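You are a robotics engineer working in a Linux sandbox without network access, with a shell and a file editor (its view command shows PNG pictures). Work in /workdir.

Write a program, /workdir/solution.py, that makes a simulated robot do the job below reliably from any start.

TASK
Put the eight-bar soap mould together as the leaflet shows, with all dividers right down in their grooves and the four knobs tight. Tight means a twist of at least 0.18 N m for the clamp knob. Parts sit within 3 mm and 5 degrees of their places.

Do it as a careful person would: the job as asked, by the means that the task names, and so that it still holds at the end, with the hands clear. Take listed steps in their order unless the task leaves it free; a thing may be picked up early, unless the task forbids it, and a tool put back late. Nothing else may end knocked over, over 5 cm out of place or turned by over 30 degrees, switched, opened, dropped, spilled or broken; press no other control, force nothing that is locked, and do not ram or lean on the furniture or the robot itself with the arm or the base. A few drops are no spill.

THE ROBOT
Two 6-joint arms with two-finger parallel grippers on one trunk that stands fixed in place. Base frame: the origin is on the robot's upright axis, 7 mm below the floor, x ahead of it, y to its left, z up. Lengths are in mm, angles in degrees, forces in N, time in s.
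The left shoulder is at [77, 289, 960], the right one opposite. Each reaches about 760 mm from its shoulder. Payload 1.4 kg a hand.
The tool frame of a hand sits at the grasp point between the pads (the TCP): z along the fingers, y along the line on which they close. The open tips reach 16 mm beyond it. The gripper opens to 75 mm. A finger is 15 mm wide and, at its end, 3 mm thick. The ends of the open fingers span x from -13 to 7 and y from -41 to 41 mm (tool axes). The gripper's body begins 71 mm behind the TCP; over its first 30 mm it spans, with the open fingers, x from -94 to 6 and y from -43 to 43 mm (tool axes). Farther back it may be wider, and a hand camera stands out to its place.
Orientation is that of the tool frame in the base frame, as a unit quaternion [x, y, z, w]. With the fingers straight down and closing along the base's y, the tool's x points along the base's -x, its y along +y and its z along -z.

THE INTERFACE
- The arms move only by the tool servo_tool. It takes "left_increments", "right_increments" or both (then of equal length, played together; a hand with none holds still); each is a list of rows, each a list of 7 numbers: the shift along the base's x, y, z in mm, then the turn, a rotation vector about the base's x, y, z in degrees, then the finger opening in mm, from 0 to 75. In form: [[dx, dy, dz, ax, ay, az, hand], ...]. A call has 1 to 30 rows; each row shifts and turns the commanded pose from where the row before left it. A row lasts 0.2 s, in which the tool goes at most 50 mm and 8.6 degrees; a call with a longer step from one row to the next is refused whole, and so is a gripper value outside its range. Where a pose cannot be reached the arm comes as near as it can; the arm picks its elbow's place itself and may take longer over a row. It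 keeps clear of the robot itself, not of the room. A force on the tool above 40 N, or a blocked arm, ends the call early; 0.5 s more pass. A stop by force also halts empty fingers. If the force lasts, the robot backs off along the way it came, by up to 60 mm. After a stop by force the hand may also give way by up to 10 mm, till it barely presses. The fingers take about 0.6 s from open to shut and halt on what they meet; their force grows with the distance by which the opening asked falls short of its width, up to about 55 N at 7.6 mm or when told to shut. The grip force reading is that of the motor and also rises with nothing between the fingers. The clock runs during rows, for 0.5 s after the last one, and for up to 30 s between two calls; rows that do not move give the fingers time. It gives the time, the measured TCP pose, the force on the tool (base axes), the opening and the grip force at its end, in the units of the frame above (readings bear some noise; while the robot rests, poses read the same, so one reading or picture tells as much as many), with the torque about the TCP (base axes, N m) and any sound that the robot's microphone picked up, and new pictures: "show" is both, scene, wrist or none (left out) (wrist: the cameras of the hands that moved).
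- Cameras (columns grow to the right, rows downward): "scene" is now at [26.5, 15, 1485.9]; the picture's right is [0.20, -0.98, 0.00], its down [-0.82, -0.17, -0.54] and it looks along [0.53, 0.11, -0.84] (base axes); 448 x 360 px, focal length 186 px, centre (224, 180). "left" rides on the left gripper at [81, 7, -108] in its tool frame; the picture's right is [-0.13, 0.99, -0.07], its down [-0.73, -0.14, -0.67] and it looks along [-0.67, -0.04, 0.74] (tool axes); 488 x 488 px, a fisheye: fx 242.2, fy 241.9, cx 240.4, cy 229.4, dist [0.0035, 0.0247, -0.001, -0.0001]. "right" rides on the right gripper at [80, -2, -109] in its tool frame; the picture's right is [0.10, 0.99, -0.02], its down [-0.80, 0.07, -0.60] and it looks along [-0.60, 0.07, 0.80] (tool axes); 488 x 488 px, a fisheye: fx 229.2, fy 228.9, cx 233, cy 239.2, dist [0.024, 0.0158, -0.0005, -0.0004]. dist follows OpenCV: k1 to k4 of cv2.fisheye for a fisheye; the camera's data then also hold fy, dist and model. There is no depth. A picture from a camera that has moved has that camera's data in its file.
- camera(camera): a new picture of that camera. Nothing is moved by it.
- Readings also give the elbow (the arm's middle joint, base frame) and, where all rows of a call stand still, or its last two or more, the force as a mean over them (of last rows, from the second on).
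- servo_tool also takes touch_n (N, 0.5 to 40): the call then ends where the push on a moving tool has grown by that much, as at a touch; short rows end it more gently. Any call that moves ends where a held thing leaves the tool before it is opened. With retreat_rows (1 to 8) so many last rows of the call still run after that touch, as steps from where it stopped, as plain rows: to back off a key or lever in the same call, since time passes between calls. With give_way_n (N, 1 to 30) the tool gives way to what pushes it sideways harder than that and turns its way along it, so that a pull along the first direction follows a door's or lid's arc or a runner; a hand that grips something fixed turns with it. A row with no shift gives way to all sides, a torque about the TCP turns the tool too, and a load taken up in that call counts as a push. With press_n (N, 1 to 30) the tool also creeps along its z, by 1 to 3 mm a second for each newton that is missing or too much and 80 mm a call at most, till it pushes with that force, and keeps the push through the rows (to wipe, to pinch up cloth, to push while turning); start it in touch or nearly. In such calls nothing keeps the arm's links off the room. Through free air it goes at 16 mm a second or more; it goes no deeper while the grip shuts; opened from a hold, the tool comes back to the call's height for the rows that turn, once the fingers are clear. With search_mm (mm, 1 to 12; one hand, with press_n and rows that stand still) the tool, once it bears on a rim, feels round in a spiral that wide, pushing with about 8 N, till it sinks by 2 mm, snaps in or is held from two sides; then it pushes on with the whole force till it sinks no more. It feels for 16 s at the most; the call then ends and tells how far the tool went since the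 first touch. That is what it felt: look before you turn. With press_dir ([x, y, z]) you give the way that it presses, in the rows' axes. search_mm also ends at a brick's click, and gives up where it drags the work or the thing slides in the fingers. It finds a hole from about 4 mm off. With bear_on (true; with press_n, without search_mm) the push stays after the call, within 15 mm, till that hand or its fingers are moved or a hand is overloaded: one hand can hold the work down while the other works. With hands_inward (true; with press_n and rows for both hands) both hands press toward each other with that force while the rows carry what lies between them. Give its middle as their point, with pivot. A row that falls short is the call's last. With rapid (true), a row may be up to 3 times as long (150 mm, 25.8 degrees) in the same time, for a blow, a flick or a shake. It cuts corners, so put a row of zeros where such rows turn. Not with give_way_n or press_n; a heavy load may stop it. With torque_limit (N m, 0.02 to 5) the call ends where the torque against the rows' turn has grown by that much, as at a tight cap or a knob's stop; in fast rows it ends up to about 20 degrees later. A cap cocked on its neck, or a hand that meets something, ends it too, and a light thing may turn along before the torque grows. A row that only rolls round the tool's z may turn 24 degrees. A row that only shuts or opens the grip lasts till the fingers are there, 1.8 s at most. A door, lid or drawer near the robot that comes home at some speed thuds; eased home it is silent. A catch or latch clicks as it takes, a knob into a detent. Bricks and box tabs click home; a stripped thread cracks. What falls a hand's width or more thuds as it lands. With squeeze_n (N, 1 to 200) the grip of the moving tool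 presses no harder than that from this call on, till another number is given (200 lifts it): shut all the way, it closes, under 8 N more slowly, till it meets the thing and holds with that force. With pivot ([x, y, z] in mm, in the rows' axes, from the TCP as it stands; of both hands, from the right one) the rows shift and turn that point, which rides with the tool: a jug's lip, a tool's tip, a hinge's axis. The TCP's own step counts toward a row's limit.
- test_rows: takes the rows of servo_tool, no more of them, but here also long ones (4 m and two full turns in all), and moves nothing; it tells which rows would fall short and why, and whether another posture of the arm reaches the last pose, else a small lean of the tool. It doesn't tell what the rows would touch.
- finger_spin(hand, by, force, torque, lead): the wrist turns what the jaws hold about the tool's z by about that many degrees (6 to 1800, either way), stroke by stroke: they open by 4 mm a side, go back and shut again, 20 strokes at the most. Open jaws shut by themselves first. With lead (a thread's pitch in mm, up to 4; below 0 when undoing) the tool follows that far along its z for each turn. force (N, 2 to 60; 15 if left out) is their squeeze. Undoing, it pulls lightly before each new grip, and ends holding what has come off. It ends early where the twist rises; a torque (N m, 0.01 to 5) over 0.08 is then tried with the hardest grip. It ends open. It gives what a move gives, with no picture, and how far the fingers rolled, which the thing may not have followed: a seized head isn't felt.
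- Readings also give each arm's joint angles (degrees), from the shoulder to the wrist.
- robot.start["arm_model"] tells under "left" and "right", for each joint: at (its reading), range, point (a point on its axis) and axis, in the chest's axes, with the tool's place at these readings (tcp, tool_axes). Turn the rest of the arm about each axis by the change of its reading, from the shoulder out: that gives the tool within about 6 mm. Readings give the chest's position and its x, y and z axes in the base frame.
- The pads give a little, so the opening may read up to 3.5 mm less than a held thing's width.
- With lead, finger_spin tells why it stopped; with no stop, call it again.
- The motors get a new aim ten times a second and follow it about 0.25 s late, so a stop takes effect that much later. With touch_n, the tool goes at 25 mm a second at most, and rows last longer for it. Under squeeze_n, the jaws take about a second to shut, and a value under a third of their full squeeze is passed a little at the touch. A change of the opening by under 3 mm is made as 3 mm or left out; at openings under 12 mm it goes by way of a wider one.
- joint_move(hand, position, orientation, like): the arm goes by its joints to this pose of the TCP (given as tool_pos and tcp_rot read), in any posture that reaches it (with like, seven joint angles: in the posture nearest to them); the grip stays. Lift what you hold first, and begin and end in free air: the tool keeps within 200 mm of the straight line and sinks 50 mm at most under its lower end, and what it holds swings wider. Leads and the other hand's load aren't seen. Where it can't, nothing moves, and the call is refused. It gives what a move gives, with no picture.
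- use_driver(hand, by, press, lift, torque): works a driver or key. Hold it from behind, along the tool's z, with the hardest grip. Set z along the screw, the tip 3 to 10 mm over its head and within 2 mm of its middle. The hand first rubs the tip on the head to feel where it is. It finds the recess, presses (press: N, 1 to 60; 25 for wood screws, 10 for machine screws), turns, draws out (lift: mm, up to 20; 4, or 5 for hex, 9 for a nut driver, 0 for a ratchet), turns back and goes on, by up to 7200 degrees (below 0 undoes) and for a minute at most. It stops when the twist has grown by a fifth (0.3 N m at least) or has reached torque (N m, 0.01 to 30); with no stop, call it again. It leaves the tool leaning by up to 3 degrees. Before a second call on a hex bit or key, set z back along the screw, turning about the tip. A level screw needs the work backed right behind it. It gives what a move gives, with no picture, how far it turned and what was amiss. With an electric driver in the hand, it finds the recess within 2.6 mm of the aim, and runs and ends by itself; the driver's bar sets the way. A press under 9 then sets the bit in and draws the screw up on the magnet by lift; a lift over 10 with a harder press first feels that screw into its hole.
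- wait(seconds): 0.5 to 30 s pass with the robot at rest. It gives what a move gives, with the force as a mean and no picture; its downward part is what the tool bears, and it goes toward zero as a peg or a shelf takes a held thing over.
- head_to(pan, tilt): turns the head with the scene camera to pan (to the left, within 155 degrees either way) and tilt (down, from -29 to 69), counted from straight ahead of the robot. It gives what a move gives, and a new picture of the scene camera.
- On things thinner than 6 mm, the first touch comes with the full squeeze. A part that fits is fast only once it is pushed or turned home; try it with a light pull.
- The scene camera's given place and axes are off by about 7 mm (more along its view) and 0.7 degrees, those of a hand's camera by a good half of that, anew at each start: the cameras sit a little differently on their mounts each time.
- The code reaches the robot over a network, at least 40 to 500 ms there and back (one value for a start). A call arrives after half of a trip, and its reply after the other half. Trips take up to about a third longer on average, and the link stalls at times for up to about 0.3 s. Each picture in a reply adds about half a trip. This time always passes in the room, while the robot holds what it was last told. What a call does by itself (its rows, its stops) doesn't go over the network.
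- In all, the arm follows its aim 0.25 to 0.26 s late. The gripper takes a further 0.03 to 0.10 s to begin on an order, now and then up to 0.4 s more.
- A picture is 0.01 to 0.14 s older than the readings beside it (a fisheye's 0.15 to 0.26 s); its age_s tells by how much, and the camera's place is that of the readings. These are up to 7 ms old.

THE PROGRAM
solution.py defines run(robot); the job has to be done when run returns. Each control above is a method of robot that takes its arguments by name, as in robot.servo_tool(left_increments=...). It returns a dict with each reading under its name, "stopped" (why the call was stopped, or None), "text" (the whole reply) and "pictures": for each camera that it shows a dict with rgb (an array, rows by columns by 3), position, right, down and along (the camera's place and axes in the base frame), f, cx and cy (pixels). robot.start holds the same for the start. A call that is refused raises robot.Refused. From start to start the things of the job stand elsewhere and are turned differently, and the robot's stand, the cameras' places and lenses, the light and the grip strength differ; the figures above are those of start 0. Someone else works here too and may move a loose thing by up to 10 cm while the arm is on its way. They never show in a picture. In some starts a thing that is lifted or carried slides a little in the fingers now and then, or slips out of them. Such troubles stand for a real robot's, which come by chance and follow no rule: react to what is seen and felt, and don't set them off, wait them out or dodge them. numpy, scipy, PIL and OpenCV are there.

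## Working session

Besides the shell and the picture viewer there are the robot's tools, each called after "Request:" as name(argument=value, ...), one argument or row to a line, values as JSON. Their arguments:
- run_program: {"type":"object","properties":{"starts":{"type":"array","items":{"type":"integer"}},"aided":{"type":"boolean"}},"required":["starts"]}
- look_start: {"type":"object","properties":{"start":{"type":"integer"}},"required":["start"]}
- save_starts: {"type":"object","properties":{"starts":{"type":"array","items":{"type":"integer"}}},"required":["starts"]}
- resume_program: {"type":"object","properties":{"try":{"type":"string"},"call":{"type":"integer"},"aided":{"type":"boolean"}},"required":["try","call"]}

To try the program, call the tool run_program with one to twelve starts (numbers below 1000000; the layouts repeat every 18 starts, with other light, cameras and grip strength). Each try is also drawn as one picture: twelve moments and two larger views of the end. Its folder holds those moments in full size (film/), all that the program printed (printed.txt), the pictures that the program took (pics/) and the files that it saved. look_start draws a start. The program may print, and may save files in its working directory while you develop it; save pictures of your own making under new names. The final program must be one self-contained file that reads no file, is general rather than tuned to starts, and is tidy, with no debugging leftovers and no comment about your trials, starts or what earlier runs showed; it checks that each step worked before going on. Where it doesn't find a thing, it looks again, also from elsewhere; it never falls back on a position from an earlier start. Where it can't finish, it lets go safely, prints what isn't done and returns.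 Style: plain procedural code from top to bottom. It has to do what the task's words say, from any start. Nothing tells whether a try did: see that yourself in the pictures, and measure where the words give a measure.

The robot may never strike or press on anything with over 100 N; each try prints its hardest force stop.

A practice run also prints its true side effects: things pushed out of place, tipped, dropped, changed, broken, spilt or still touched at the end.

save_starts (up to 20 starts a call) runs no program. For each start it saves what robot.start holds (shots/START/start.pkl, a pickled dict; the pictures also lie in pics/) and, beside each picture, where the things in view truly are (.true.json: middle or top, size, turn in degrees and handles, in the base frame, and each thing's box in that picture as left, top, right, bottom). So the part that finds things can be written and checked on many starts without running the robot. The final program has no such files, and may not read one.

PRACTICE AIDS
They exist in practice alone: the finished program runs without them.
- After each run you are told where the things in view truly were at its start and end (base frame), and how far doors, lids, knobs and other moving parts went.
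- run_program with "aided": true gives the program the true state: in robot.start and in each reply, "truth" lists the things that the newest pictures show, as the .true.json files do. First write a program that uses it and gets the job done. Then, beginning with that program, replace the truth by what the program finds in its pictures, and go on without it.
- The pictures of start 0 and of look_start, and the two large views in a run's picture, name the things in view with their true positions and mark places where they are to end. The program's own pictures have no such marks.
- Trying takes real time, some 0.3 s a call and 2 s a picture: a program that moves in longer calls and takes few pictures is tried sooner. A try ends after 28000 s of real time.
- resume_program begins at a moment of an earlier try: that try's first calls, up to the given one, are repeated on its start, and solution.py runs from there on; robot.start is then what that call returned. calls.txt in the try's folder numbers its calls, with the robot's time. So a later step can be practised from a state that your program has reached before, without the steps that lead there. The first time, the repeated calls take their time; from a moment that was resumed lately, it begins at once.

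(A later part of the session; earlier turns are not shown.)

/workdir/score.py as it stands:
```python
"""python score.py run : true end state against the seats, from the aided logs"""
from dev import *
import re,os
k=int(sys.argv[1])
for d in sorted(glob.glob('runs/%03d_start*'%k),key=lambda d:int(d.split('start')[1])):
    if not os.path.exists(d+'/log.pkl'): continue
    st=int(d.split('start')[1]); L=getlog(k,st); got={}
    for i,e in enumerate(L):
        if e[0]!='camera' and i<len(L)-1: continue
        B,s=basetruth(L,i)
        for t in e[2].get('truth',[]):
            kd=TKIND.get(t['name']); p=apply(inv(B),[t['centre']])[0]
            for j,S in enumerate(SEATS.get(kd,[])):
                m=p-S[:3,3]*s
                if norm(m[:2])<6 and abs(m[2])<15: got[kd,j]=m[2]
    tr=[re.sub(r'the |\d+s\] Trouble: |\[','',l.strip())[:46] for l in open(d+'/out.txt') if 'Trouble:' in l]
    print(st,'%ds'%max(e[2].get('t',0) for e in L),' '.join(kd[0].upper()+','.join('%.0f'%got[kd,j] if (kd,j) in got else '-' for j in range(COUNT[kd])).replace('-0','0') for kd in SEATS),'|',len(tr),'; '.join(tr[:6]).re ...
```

Request:
run_program(
  starts=[70,63,57,71,64,61,56,60,40,47,48,51],
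  aided=true,
)

```text
start 70: the program ran to its end; ended at 2366 s after 1110 calls; force stops 0; side effects: none; picture: runs/020_start70/film.png
truly, at the start (base frame, mm): mould base middle [477.0, 84.0, 782.0], turned 173.0 degrees; grooved side middle [506.0, 397.0, 768.0], turned -171.0 degrees; clamp bar middle [510.0, 531.0, 750.0], turned 93.0 degrees; grooved side middle [502.0, 347.0, 768.0], turned -170.0 degrees; clamp bar middle [512.0, 478.0, 750.0], turned 96.0 degrees; long divider middle [514.0, 434.0, 767.0], turned -168.0 degrees; end board middle [505.0, -109.0, 768.0], turned 82.0 degrees; end board middle [499.0, -153.0, 768.0], turned 82.0 degrees; cross divider middle [490.0, -178.0, 767.0], turned 169.0 degrees; cross divider middle [488.0, -260.0, 767.0], turned 165.0 degrees; cross divider middle [478.0, -301.0, 767.0], turned 175.0 degrees; clamp knob middle [377.0, -66.0, 754.0], turned 172.0 degrees; clamp knob middle [383.0, -128.0, 754.0], turned -38.0 degrees; clamp knob middle [343.0, -214.0, 754.0], turned -178.0 degrees; clamp knob middle [357.0, -272.0, 754.0], turned 101.0 degrees; long parts board middle [514.0, 435.0, 748.0], turned -87.0 degrees
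truly, at the end (base frame, mm): mould base middle [481.0, 77.0, 782.0], turned 163.0 degrees; grooved side middle [508.0, 166.0, 780.0], turned 163.0 degrees; clamp bar middle [456.0, -190.0, 766.0], turned 163.0 degrees; grooved side middle [454.0, -11.0, 780.0], turned -17.0 degrees; clamp bar middle [356.0, 116.0, 809.0], turned -17.0 degrees; long divider middle [482.0, 78.0, 780.0], turned 163.0 degrees; end board middle [581.0, 52.0, 809.0], turned 74.0 degrees; cross divider middle [535.0, 62.0, 780.0], turned -107.0 degrees; cross divider middle [481.0, 78.0, 780.0], turned -107.0 degrees; cross divider middle [428.0, 94.0, 780.0], turned -107.0 degrees; clamp knob middle [378.0, -66.0, 754.0], turned 172.0 degrees; clamp knob middle [369.0, -122.0, 754.0], turned -35.0 degrees; clamp knob middle [343.0, -214.0, 754.0], turned -178.0 degrees; clamp knob middle [357.0, -272.0, 754.0], turned 101.0 degrees; long parts board middle [514.0, 435.0, 748.0], turned -87.0 degrees; short parts board middle [462.0, -191.0, 748.0], turned -98.0 degrees
[1110 2366s] Not done: 1 x bar
[1110 2366s] real 3898 cpu 262

start 63: the program ran to its end; ended at 2527 s after 1068 calls; force stops 0; side effects: none; picture: runs/020_start63/film.png
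truly, at the start (base frame, mm): mould base middle [458.0, 121.0, 787.0], turned -178.0 degrees; grooved side middle [447.0, 370.0, 773.0], turned -176.0 degrees; clamp bar middle [424.0, 528.0, 756.0], turned 83.0 degrees; grooved side middle [462.0, 322.0, 773.0], turned -2.0 degrees; clamp bar middle [441.0, 456.0, 756.0], turned 94.0 degrees; long divider middle [444.0, 413.0, 773.0], turned -176.0 degrees; end board middle [516.0, -100.0, 773.0], turned 98.0 degrees; end board middle [522.0, -143.0, 773.0], turned 98.0 degrees; cross divider middle [528.0, -186.0, 773.0], turned -157.0 degrees; cross divider middle [535.0, -229.0, 773.0], turned -172.0 degrees; cross divider middle [541.0, -254.0, 773.0], turned -170.0 degrees; clamp knob middle [388.0, -134.0, 760.0], turned 146.0 degrees; clamp knob middle [404.0, -183.0, 760.0], turned -137.0 degrees; clamp knob middle [418.0, -225.0, 760.0], turned -145.0 degrees; clamp knob middle [402.0, -271.0, 760.0], turned -12.0 degrees; long parts board middle [444.0, 414.0, 755.0], turned -86.0 degrees
truly, at the end (base frame, mm): mould base middle [474.0, 16.0, 787.0], turned 168.0 degrees; grooved side middle [493.0, 104.0, 785.0], turned 168.0 degrees; clamp bar middle [425.0, 62.0, 799.0], turned -23.0 degrees; grooved side middle [456.0, -73.0, 785.0], turned -12.0 degrees; clamp bar middle [348.0, 42.0, 813.0], turned -12.0 degrees; long divider middle [518.0, -197.0, 789.0], turned 116.0 degrees; end board middle [364.0, 39.0, 785.0], turned -12.0 degrees; end board middle [567.0, -302.0, 778.0], turned 95.0 degrees; cross divider middle [493.0, -149.0, 789.0], turned -166.0 degrees; cross divider middle [528.0, 4.0, 785.0], turned -102.0 degrees; cross divider middle [518.0, -197.0, 789.0], turned -161.0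 degrees; clamp knob middle [394.0, -158.0, 760.0], turned 136.0 degrees; clamp knob middle [401.0, -210.0, 760.0], turned -147.0 degrees; clamp knob middle [408.0, -253.0, 760.0], turned -156.0 degrees; clamp knob middle [385.0, -5.0, 789.0], turned -115.0 degrees; long parts board middle [444.0, 414.0, 755.0], turned -86.0 degrees
[1068 2527s] Not done: 1 x bar
[1068 2527s] real 3287 cpu 584

start 57: the program ran to its end; ended at 2376 s after 951 calls; force stops 0; side effects: none; picture: runs/020_start57/film.png
truly, at the start (base frame, mm): mould base middle [466.0, 141.0, 790.0], turned -82.0 degrees; grooved side middle [409.0, 399.0, 776.0], turned -172.0 degrees; clamp bar middle [360.0, 546.0, 758.0], turned 94.0 degrees; grooved side middle [414.0, 357.0, 776.0], turned -175.0 degrees; clamp bar middle [395.0, 494.0, 758.0], turned 96.0 degrees; long divider middle [399.0, 449.0, 776.0], turned -174.0 degrees; end board middle [505.0, -97.0, 776.0], turned 97.0 degrees; end board middle [514.0, -140.0, 776.0], turned 97.0 degrees; cross divider middle [518.0, -166.0, 776.0], turned -171.0 degrees; cross divider middle [525.0, -210.0, 776.0], turned -171.0 degrees; cross divider middle [532.0, -254.0, 776.0], turned -171.0 degrees; clamp knob middle [355.0, -111.0, 762.0], turned 176.0 degrees; clamp knob middle [391.0, -148.0, 762.0], turned -19.0 degrees; clamp knob middle [379.0, -221.0, 762.0], turned -34.0 degrees; clamp knob middle [401.0, -275.0, 762.0], turned -68.0 degrees; short parts board middle [487.0, -170.0, 757.0], turned -81.0 degrees
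truly, at the end (base frame, mm): mould base middle [412.0, 162.0, 790.0], turned -90.0 degrees; grooved side middle [505.0, 163.0, 789.0], turned 90.0 degrees; clamp bar middle [411.0, 293.0, 817.0], turned 90.0 degrees; grooved side middle [319.0, 161.0, 789.0], turned -89.0 degrees; clamp bar middle [412.0, 30.0, 817.0], turned 91.0 degrees; long divider middle [413.0, 162.0, 788.0], turned 90.0 degrees; end board middle [413.0, 46.0, 789.0], turned 90.0 degrees; end board middle [411.0, 278.0, 789.0], turned -90.0 degrees; cross divider middle [412.0, 218.0, 788.0], turned 0.0 degrees; cross divider middle [413.0, 106.0, 788.0], turned -180.0 degrees; cross divider middle [412.0, 162.0, 788.0], turned -179.0 degrees; clamp knob middle [503.0, 294.0, 832.0], turned -144.0 degrees; clamp knob middle [321.0, 29.0, 832.0], turned 20.0 degrees; clamp knob middle [319.0, 293.0, 832.0], turned -78.0 degrees; clamp knob middle [505.0, 30.0, 832.0], turned -162.0 degrees; long parts board middle [399.0, 450.0, 757.0], turned -84.0 degrees
[951 2376s] real 3953 cpu 146

start 71: the program ran to its end; ended at 1900 s after 867 calls; force stops 0; side effects: none; picture: runs/020_start71/film.png
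truly, at the start (base frame, mm): mould base middle [540.0, 152.0, 781.0], turned -81.0 degrees; grooved side middle [455.0, 459.0, 769.0], turned -180.0 degrees; clamp bar middle [465.0, 591.0, 752.0], turned 90.0 degrees; grooved side middle [453.0, 415.0, 769.0], turned -179.0 degrees; clamp bar middle [477.0, 536.0, 752.0], turned 96.0 degrees; long divider middle [472.0, 490.0, 768.0], turned 179.0 degrees; end board middle [509.0, -51.0, 769.0], turned 105.0 degrees; end board middle [519.0, -90.0, 769.0], turned 105.0 degrees; cross divider middle [520.0, -115.0, 768.0], turned -164.0 degrees; cross divider middle [539.0, -168.0, 768.0], turned -165.0 degrees; cross divider middle [549.0, -207.0, 768.0], turned -165.0 degrees; clamp knob middle [374.0, -67.0, 756.0], turned -156.0 degrees; clamp knob middle [407.0, -154.0, 756.0], turned -52.0 degrees; clamp knob middle [423.0, -203.0, 756.0], turned -119.0 degrees; clamp knob middle [396.0, -223.0, 752.0], turned 169.0 degrees; long parts board middle [465.0, 504.0, 751.0], turned -90.0 degrees
truly, at the end (base frame, mm): mould base middle [479.0, 170.0, 781.0], turned -85.0 degrees; grooved side middle [563.0, 178.0, 780.0], turned 95.0 degrees; clamp bar middle [470.0, 289.0, 806.0], turned 95.0 degrees; grooved side middle [396.0, 163.0, 780.0], turned -85.0 degrees; clamp bar middle [488.0, 52.0, 806.0], turned 95.0 degrees; long divider middle [479.0, 171.0, 779.0], turned 95.0 degrees; end board middle [488.0, 66.0, 780.0], turned 95.0 degrees; end board middle [470.0, 274.0, 780.0], turned -85.0 degrees; cross divider middle [479.0, 170.0, 779.0], turned -175.0 degrees; cross divider middle [483.0, 120.0, 779.0], turned -175.0 degrees; cross divider middle [475.0, 221.0, 779.0], turned 5.0 degrees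; clamp knob middle [406.0, 45.0, 819.0], turned 62.0 degrees; clamp knob middle [552.0, 295.0, 819.0], turned -116.0 degrees; clamp knob middle [572.0, 58.0, 819.0], turned -117.0 degrees; clamp knob middle [386.0, 282.0, 819.0], turned -40.0 degrees; long parts board middle [465.0, 504.0, 751.0], turned -90.0 degrees
[867 1900s] real 3535 cpu 143

start 64: the program ran to its end; ended at 1850 s after 816 calls; force stops 0; side effects: none; picture: runs/020_start64/film.png
truly, at the start (base frame, mm): mould base middle [393.0, 152.0, 796.0], turned -7.0 degrees; grooved side middle [436.0, 398.0, 781.0], turned -175.0 degrees; clamp bar middle [356.0, 550.0, 762.0], turned -94.0 degrees; grooved side middle [442.0, 349.0, 781.0], turned 2.0 degrees; clamp bar middle [447.0, 492.0, 762.0], turned 84.0 degrees; long divider middle [431.0, 426.0, 781.0], turned -175.0 degrees; end board middle [471.0, -45.0, 781.0], turned 94.0 degrees; end board middle [475.0, -91.0, 781.0], turned 94.0 degrees; cross divider middle [478.0, -138.0, 781.0], turned -176.0 degrees; cross divider middle [476.0, -172.0, 781.0], turned -175.0 degrees; cross divider middle [498.0, -231.0, 781.0], turned -11.0 degrees; clamp knob middle [348.0, -48.0, 767.0], turned 21.0 degrees; clamp knob middle [327.0, -106.0, 767.0], turned -144.0 degrees; clamp knob middle [333.0, -171.0, 767.0], turned -92.0 degrees; clamp knob middle [340.0, -255.0, 767.0], turned -29.0 degrees; long parts board middle [426.0, 446.0, 761.0], turned -90.0 degrees
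truly, at the end (base frame, mm): mould base middle [392.0, 152.0, 796.0], turned -7.0 degrees; grooved side middle [404.0, 248.0, 794.0], turned 173.0 degrees; clamp bar middle [530.0, 136.0, 824.0], turned -7.0 degrees; grooved side middle [381.0, 56.0, 794.0], turned -7.0 degrees; clamp bar middle [256.0, 170.0, 824.0], turned -7.0 degrees; long divider middle [392.0, 152.0, 794.0], turned 173.0 degrees; end board middle [272.0, 167.0, 794.0], turned -7.0 degrees; end board middle [512.0, 137.0, 794.0], turned 173.0 degrees; cross divider middle [450.0, 145.0, 794.0], turned -97.0 degrees; cross divider middle [392.0, 152.0, 794.0], turned -97.0 degrees; cross divider middle [334.0, 159.0, 794.0], turned 83.0 degrees; clamp knob middle [268.0, 264.0, 839.0], turned 19.0 degrees; clamp knob middle [541.0, 231.0, 839.0], turned -140.0 degrees; clamp knob middle [517.0, 40.0, 839.0], turned 108.0 degrees; clamp knob middle [244.0, 73.0, 839.0], turned 28.0 degrees; long parts board middle [426.0, 446.0, 761.0], turned -90.0 degrees
[816 1850s] real 3253 cpu 133

start 61: the program ran to its end; ended at 1965 s after 825 calls; force stops 0; side effects: none; picture: runs/020_start61/film.png
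truly, at the start (base frame, mm): mould base middle [377.0, 251.0, 791.0], turned -74.0 degrees; grooved side middle [297.0, 530.0, 778.0], turned 171.0 degrees; clamp bar middle [320.0, 662.0, 762.0], turned 79.0 degrees; grooved side middle [287.0, 496.0, 778.0], turned 169.0 degrees; clamp bar middle [311.0, 615.0, 762.0], turned 79.0 degrees; long divider middle [303.0, 576.0, 778.0], turned 169.0 degrees; end board middle [458.0, 91.0, 778.0], turned -75.0 degrees; end board middle [447.0, 38.0, 778.0], turned 115.0 degrees; cross divider middle [471.0, 7.0, 778.0], turned -167.0 degrees; cross divider middle [488.0, -35.0, 778.0], turned -163.0 degrees; cross divider middle [487.0, -95.0, 778.0], turned -168.0 degrees; clamp knob middle [353.0, 42.0, 766.0], turned -167.0 degrees; clamp knob middle [343.0, -24.0, 766.0], turned 137.0 degrees; clamp knob middle [371.0, -60.0, 766.0], turned 108.0 degrees; clamp knob middle [340.0, -149.0, 759.0], turned -62.0 degrees; long parts board middle [303.0, 577.0, 761.0], turned -101.0 degrees
truly, at the end (base frame, mm): mould base middle [376.0, 250.0, 791.0], turned -74.0 degrees; grooved side middle [294.0, 227.0, 790.0], turned -74.0 degrees; clamp bar middle [409.0, 135.0, 816.0], turned 106.0 degrees; grooved side middle [457.0, 274.0, 790.0], turned 106.0 degrees; clamp bar middle [344.0, 365.0, 816.0], turned 106.0 degrees; long divider middle [376.0, 251.0, 789.0], turned 106.0 degrees; end board middle [347.0, 351.0, 790.0], turned -74.0 degrees; end board middle [405.0, 149.0, 790.0], turned 106.0 degrees; cross divider middle [362.0, 299.0, 789.0], turned -164.0 degrees; cross divider middle [390.0, 202.0, 789.0], turned -164.0 degrees; cross divider middle [376.0, 251.0, 789.0], turned -164.0 degrees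; clamp knob middle [489.0, 158.0, 829.0], turned 115.0 degrees; clamp knob middle [328.0, 112.0, 829.0], turned 36.0 degrees; clamp knob middle [423.0, 388.0, 829.0], turned 41.0 degrees; clamp knob middle [262.0, 342.0, 829.0], turned 162.0 degrees; long parts board middle [303.0, 577.0, 761.0], turned -101.0 degrees
[825 1965s] real 3329 cpu 139

start 56: the program ran to its end; ended at 2195 s after 994 calls; force stops 0; side effects: none; picture: runs/020_start56/film.png
truly, at the start (base frame, mm): mould base middle [338.0, 20.0, 781.0], turned -83.0 degrees; grooved side middle [329.0, 319.0, 768.0], turned -179.0 degrees; clamp bar middle [326.0, 448.0, 752.0], turned 86.0 degrees; grooved side middle [335.0, 268.0, 768.0], turned 179.0 degrees; clamp bar middle [338.0, 392.0, 752.0], turned 89.0 degrees; long divider middle [337.0, 351.0, 768.0], turned 179.0 degrees; end board middle [372.0, -184.0, 768.0], turned 106.0 degrees; end board middle [383.0, -224.0, 768.0], turned 106.0 degrees; cross divider middle [394.0, -264.0, 768.0], turned -164.0 degrees; cross divider middle [405.0, -303.0, 768.0], turned -164.0 degrees; cross divider middle [416.0, -343.0, 768.0], turned 29.0 degrees; clamp knob middle [246.0, -206.0, 755.0], turned 64.0 degrees; clamp knob middle [257.0, -276.0, 755.0], turned -148.0 degrees; clamp knob middle [287.0, -312.0, 755.0], turned 150.0 degrees; clamp knob middle [276.0, -417.0, 751.0], turned -70.0 degrees; long parts board middle [337.0, 352.0, 751.0], turned -91.0 degrees
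truly, at the end (base frame, mm): mould base middle [337.0, 20.0, 781.0], turned -84.0 degrees; grooved side middle [423.0, 30.0, 780.0], turned 96.0 degrees; clamp bar middle [324.0, 141.0, 806.0], turned 97.0 degrees; grooved side middle [251.0, 10.0, 780.0], turned -83.0 degrees; clamp bar middle [351.0, -101.0, 806.0], turned 97.0 degrees; long divider middle [336.0, 20.0, 779.0], turned 97.0 degrees; end board middle [349.0, -87.0, 780.0], turned 97.0 degrees; end board middle [324.0, 127.0, 780.0], turned -83.0 degrees; cross divider middle [330.0, 71.0, 779.0], turned -173.0 degrees; cross divider middle [342.0, -32.0, 779.0], turned -173.0 degrees; cross divider middle [336.0, 20.0, 779.0], turned 7.0 degrees; clamp knob middle [238.0, 132.0, 820.0], turned -27.0 degrees; clamp knob middle [436.0, -92.0, 820.0], turned -111.0 degrees; clamp knob middle [266.0, -111.0, 820.0], turned 24.0 degrees; clamp knob middle [408.0, 151.0, 820.0], turned -107.0 degrees; long parts board middle [337.0, 353.0, 751.0], turned -91.0 degrees
[994 2195s] real 3680 cpu 173

start 60: the program ran to its end; ended at 2073 s after 916 calls; force stops 0; side effects: none; picture: runs/020_start60/film.png
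truly, at the start (base frame, mm): mould base middle [475.0, 10.0, 780.0], turned -98.0 degrees; grooved side middle [492.0, 264.0, 766.0], turned 172.0 degrees; clamp bar middle [510.0, 418.0, 747.0], turned 76.0 degrees; grooved side middle [494.0, 210.0, 766.0], turned 167.0 degrees; clamp bar middle [514.0, 357.0, 747.0], turned 82.0 degrees; long divider middle [499.0, 309.0, 765.0], turned 172.0 degrees; end board middle [447.0, -197.0, 766.0], turned 82.0 degrees; end board middle [440.0, -243.0, 766.0], turned 82.0 degrees; cross divider middle [434.0, -288.0, 765.0], turned 172.0 degrees; cross divider middle [416.0, -315.0, 765.0], turned 170.0 degrees; cross divider middle [412.0, -362.0, 765.0], turned 175.0 degrees; clamp knob middle [321.0, -190.0, 751.0], turned 20.0 degrees; clamp knob middle [298.0, -244.0, 751.0], turned -95.0 degrees; clamp knob middle [292.0, -313.0, 751.0], turned -96.0 degrees; clamp knob middle [263.0, -359.0, 751.0], turned -166.0 degrees; short parts board middle [403.0, -282.0, 746.0], turned -98.0 degrees
truly, at the end (base frame, mm): mould base middle [435.0, 22.0, 780.0], turned -93.0 degrees; grooved side middle [340.0, 27.0, 778.0], turned -93.0 degrees; clamp bar middle [429.0, -112.0, 808.0], turned 87.0 degrees; grooved side middle [530.0, 18.0, 778.0], turned 87.0 degrees; clamp bar middle [441.0, 157.0, 808.0], turned 87.0 degrees; long divider middle [435.0, 23.0, 778.0], turned 87.0 degrees; end board middle [441.0, 141.0, 778.0], turned -93.0 degrees; end board middle [430.0, -96.0, 778.0], turned 88.0 degrees; cross divider middle [435.0, 23.0, 778.0], turned 177.0 degrees; cross divider middle [438.0, 80.0, 778.0], turned 177.0 degrees; cross divider middle [432.0, -35.0, 778.0], turned 178.0 degrees; clamp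 knob middle [335.0, -108.0, 822.0], turned -92.0 degrees; clamp knob middle [523.0, -117.0, 822.0], turned 20.0 degrees; clamp knob middle [347.0, 161.0, 822.0], turned 157.0 degrees; clamp knob middle [536.0, 152.0, 822.0], turned -70.0 degrees; short parts board middle [403.0, -282.0, 746.0], turned -98.0 degrees
[916 2073s] real 3476 cpu 147

start 40: the program ran to its end; ended at 2244 s after 996 calls; force stops 0; side effects: none; picture: runs/020_start40/film.png
truly, at the start (base frame, mm): mould base middle [456.0, -63.0, 780.0], turned -114.0 degrees; grooved side middle [485.0, 214.0, 766.0], turned 167.0 degrees; clamp bar middle [499.0, 360.0, 749.0], turned 77.0 degrees; grooved side middle [474.0, 173.0, 766.0], turned 166.0 degrees; clamp bar middle [505.0, 297.0, 749.0], turned 76.0 degrees; long divider middle [495.0, 256.0, 766.0], turned 166.0 degrees; end board middle [416.0, -276.0, 766.0], turned 87.0 degrees; end board middle [400.0, -336.0, 766.0], turned 85.0 degrees; cross divider middle [404.0, -367.0, 766.0], turned 173.0 degrees; cross divider middle [393.0, -421.0, 766.0], turned 175.0 degrees; cross divider middle [376.0, -438.0, 766.0], turned 173.0 degrees; clamp knob middle [280.0, -284.0, 753.0], turned 31.0 degrees; clamp knob middle [265.0, -326.0, 753.0], turned -117.0 degrees; clamp knob middle [259.0, -397.0, 753.0], turned -115.0 degrees; clamp knob middle [240.0, -460.0, 753.0], turned -13.0 degrees; short parts board middle [367.0, -375.0, 748.0], turned -95.0 degrees
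truly, at the end (base frame, mm): mould base middle [417.0, -53.0, 780.0], turned -101.0 degrees; grooved side middle [504.0, -70.0, 778.0], turned 79.0 degrees; clamp bar middle [393.0, -177.0, 805.0], turned 79.0 degrees; grooved side middle [329.0, -36.0, 778.0], turned -101.0 degrees; clamp bar middle [441.0, 71.0, 805.0], turned 79.0 degrees; long divider middle [417.0, -53.0, 778.0], turned 79.0 degrees; end board middle [395.0, -162.0, 778.0], turned 79.0 degrees; end board middle [439.0, 56.0, 778.0], turned -101.0 degrees; cross divider middle [407.0, -106.0, 778.0], turned 169.0 degrees; cross divider middle [417.0, -53.0, 778.0], turned 169.0 degrees; cross divider middle [427.0, 0.0, 778.0], turned 169.0 degrees; clamp knob middle [479.0, -194.0, 819.0], turned -143.0 degrees; clamp knob middle [306.0, -159.0, 819.0], turned -25.0 degrees; clamp knob middle [528.0, 54.0, 819.0], turned -34.0 degrees; clamp knob middle [355.0, 88.0, 819.0], turned 164.0 degrees; short parts board middle [367.0, -374.0, 748.0], turned -95.0 degrees
[996 2244s] real 4172 cpu 176

start 47: the program ran to its end; ended at 2197 s after 938 calls; force stops 0; side effects: none; picture: runs/020_start47/film.png
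truly, at the start (base frame, mm): mould base middle [489.0, 99.0, 795.0], turned -95.0 degrees; grooved side middle [501.0, 359.0, 780.0], turned 172.0 degrees; clamp bar middle [507.0, 526.0, 761.0], turned 81.0 degrees; grooved side middle [463.0, 297.0, 780.0], turned 179.0 degrees; clamp bar middle [484.0, 442.0, 761.0], turned -99.0 degrees; long divider middle [492.0, 405.0, 779.0], turned 172.0 degrees; end board middle [459.0, -118.0, 780.0], turned 80.0 degrees; end board middle [457.0, -186.0, 780.0], turned 83.0 degrees; cross divider middle [443.0, -209.0, 779.0], turned 170.0 degrees; cross divider middle [435.0, -255.0, 779.0], turned 170.0 degrees; cross divider middle [427.0, -300.0, 779.0], turned 170.0 degrees; clamp knob middle [310.0, -74.0, 765.0], turned 150.0 degrees; clamp knob middle [324.0, -137.0, 765.0], turned 121.0 degrees; clamp knob middle [326.0, -204.0, 765.0], turned -180.0 degrees; clamp knob middle [286.0, -252.0, 765.0], turned -39.0 degrees; long parts board middle [492.0, 406.0, 760.0], turned -98.0 degrees
truly, at the end (base frame, mm): mould base middle [428.0, 92.0, 795.0], turned -98.0 degrees; grooved side middle [523.0, 78.0, 793.0], turned 82.0 degrees; clamp bar middle [409.0, -43.0, 822.0], turned 82.0 degrees; grooved side middle [332.0, 104.0, 793.0], turned -98.0 degrees; clamp bar middle [446.0, 227.0, 822.0], turned -98.0 degrees; long divider middle [428.0, 92.0, 792.0], turned 82.0 degrees; end board middle [411.0, -28.0, 793.0], turned 82.0 degrees; end board middle [444.0, 211.0, 793.0], turned -98.0 degrees; cross divider middle [420.0, 34.0, 792.0], turned 172.0 degrees; cross divider middle [428.0, 91.0, 792.0], turned 172.0 degrees; cross divider middle [435.0, 149.0, 792.0], turned 172.0 degrees; clamp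 knob middle [314.0, -31.0, 837.0], turned -154.0 degrees; clamp knob middle [351.0, 240.0, 837.0], turned 163.0 degrees; clamp knob middle [541.0, 214.0, 837.0], turned 164.0 degrees; clamp knob middle [504.0, -57.0, 837.0], turned -109.0 degrees; long parts board middle [492.0, 406.0, 760.0], turned -98.0 degrees
[938 2197s] real 3609 cpu 155

start 48: the program ran to its end; ended at 2553 s after 1240 calls; force stops 0; side effects: none; picture: runs/020_start48/film.png
truly, at the start (base frame, mm): mould base middle [464.0, 158.0, 791.0], turned -89.0 degrees; grooved side middle [454.0, 408.0, 778.0], turned -177.0 degrees; clamp bar middle [455.0, 549.0, 762.0], turned 85.0 degrees; grooved side middle [456.0, 367.0, 778.0], turned -177.0 degrees; clamp bar middle [428.0, 483.0, 762.0], turned 92.0 degrees; long divider middle [452.0, 449.0, 778.0], turned -177.0 degrees; end board middle [456.0, -103.0, 778.0], turned 82.0 degrees; end board middle [450.0, -143.0, 778.0], turned 82.0 degrees; cross divider middle [440.0, -198.0, 778.0], turned 172.0 degrees; cross divider middle [438.0, -224.0, 778.0], turned 172.0 degrees; cross divider middle [449.0, -254.0, 778.0], turned -8.0 degrees; clamp knob middle [292.0, -32.0, 758.0], turned -25.0 degrees; clamp knob middle [292.0, -93.0, 758.0], turned -83.0 degrees; clamp knob middle [312.0, -145.0, 766.0], turned -136.0 degrees; clamp knob middle [275.0, -261.0, 759.0], turned 5.0 degrees; long parts board middle [452.0, 450.0, 761.0], turned -87.0 degrees
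truly, at the end (base frame, mm): mould base middle [414.0, 174.0, 791.0], turned -90.0 degrees; grooved side middle [328.0, 174.0, 790.0], turned -90.0 degrees; clamp bar middle [414.0, 53.0, 816.0], turned 90.0 degrees; grooved side middle [499.0, 174.0, 790.0], turned 90.0 degrees; clamp bar middle [414.0, 295.0, 816.0], turned 90.0 degrees; long divider middle [415.0, 174.0, 789.0], turned 90.0 degrees; end board middle [415.0, 280.0, 790.0], turned -90.0 degrees; end board middle [415.0, 67.0, 790.0], turned 90.0 degrees; cross divider middle [414.0, 122.0, 789.0], turned 180.0 degrees; cross divider middle [414.0, 174.0, 790.0], turned -180.0 degrees; cross divider middle [415.0, 225.0, 790.0], turned 180.0 degrees; clamp knob middle [281.0, 30.0, 758.0], turned -26.0 degrees; clamp knob middle [329.0, 295.0, 829.0], turned 123.0 degrees; clamp knob middle [329.0, 53.0, 829.0], turned -133.0 degrees; clamp knob middle [499.0, 53.0, 829.0], turned -34.0 degrees; long parts board middle [452.0, 450.0, 761.0], turned -87.0 degrees
[1240 2553s] Not done: 1 x knob
[1240 2553s] real 3896 cpu 247

start 51: the program ran to its end; ended at 2263 s after 907 calls; force stops 0; side effects: none; picture: runs/020_start51/film.png
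truly, at the start (base frame, mm): mould base middle [507.0, 205.0, 791.0], turned 173.0 degrees; grooved side middle [434.0, 531.0, 778.0], turned -174.0 degrees; clamp bar middle [388.0, 666.0, 761.0], turned -83.0 degrees; grooved side middle [449.0, 480.0, 778.0], turned -178.0 degrees; clamp bar middle [421.0, 601.0, 761.0], turned 96.0 degrees; long divider middle [445.0, 567.0, 777.0], turned -173.0 degrees; end board middle [581.0, 37.0, 778.0], turned 91.0 degrees; end board middle [577.0, -24.0, 778.0], turned 90.0 degrees; cross divider middle [582.0, -46.0, 777.0], turned -179.0 degrees; cross divider middle [565.0, -67.0, 777.0], turned -179.0 degrees; cross divider middle [583.0, -129.0, 777.0], turned -179.0 degrees; clamp knob middle [440.0, 47.0, 765.0], turned 20.0 degrees; clamp knob middle [438.0, -4.0, 765.0], turned 90.0 degrees; clamp knob middle [453.0, -69.0, 765.0], turned -65.0 degrees; clamp knob middle [441.0, -146.0, 765.0], turned 139.0 degrees; short parts board middle [553.0, -45.0, 760.0], turned -89.0 degrees
truly, at the end (base frame, mm): mould base middle [460.0, 221.0, 791.0], turned -174.0 degrees; grooved side middle [470.0, 135.0, 789.0], turned 6.0 degrees; clamp bar middle [581.0, 234.0, 816.0], turned -174.0 degrees; grooved side middle [450.0, 307.0, 789.0], turned -174.0 degrees; clamp bar middle [337.0, 208.0, 816.0], turned 6.0 degrees; long divider middle [460.0, 221.0, 789.0], turned -174.0 degrees; end board middle [353.0, 210.0, 789.0], turned 6.0 degrees; end board middle [567.0, 233.0, 789.0], turned -174.0 degrees; cross divider middle [512.0, 227.0, 790.0], turned 96.0 degrees; cross divider middle [460.0, 221.0, 789.0], turned 96.0 degrees; cross divider middle [408.0, 216.0, 789.0], turned -83.0 degrees; clamp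 knob middle [328.0, 294.0, 829.0], turned -94.0 degrees; clamp knob middle [347.0, 122.0, 829.0], turned -86.0 degrees; clamp knob middle [572.0, 320.0, 829.0], turned -69.0 degrees; clamp knob middle [591.0, 149.0, 829.0], turned 78.0 degrees; long parts board middle [445.0, 568.0, 760.0], turned -83.0 degrees
[907 2263s] real 3911 cpu 136
```

```bash
cd /workdir && python score.py 020 2>&1 | cut -c1-260
```

```text
40 2243s S0,0 E0,0 L0 C0,0,0 B0,0 K0,0,0,0 | 2 402 X did not go in; 550 bar 2 slipped out of fingers
47 2196s S1,1 E1,1 L0 C0,0,0 B0,0 K0,0,0,0 | 2 393 base gone; 448 fingers did not get round X 3
48 2553s S1,1 E1,1 L0 C1,1,0 B1,1 K1,-,1,1 | 24 480 knob gone; 602 knob gone; 620 knob gone; 746 knob gone; 763 knob gone; 781 knob gone
51 2262s S0,0 E0,0 L1 C2,1,1 B1,1 K1,1,1,1 | 1 211 end board 1 slipped out of fingers
56 2194s S0,0 E0,0 L0 C0,0,0 B0,0 K1,1,1,1 | 1 368 bar gone
57 2375s S0,0 E0,0 L0 C0,0,0 B0,0 K1,1,1,1 | 1 407 bar 1 slipped out of fingers
60 2072s S0,0 E0,0 L1 C1,1,1 B1,1 K1,1,1,1 | 0 
61 1965s S0,0 E0,0 L0 C0,0,0 B1,1 K1,1,1,1 | 2 141 end board 2 slipped out of fingers; 328 bar 1 slipped out of fingers
63 2527s S0,0 E0,1 L10 C1,15,11 B-,1 K-,-,-,- | 16 367 base gone; 385 base is not to be seen; 391 base gone; 475 bar gone; 534 there is no way to get a bar to its seat; 636 bar gone
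64 1850s S0,0 E0,0 L1 C1,1,1 B1,1 K1,1,1,1 | 1 660 knob 3 slipped out of fingers
70 2366s S1,1 E1,1 L1 C1,1,1 B-,1 K-,-,-,- | 17 216 end board 1 slipped out of fingers; 340 base gone; 355 long divider is not in its seat; 478 X gone; 618 arm does not reach that far; 652 arm does not reach that far
71 1900s S1,1 E1,1 L0 C0,0,0 B1,1 K1,1,1,1 | 0 
```

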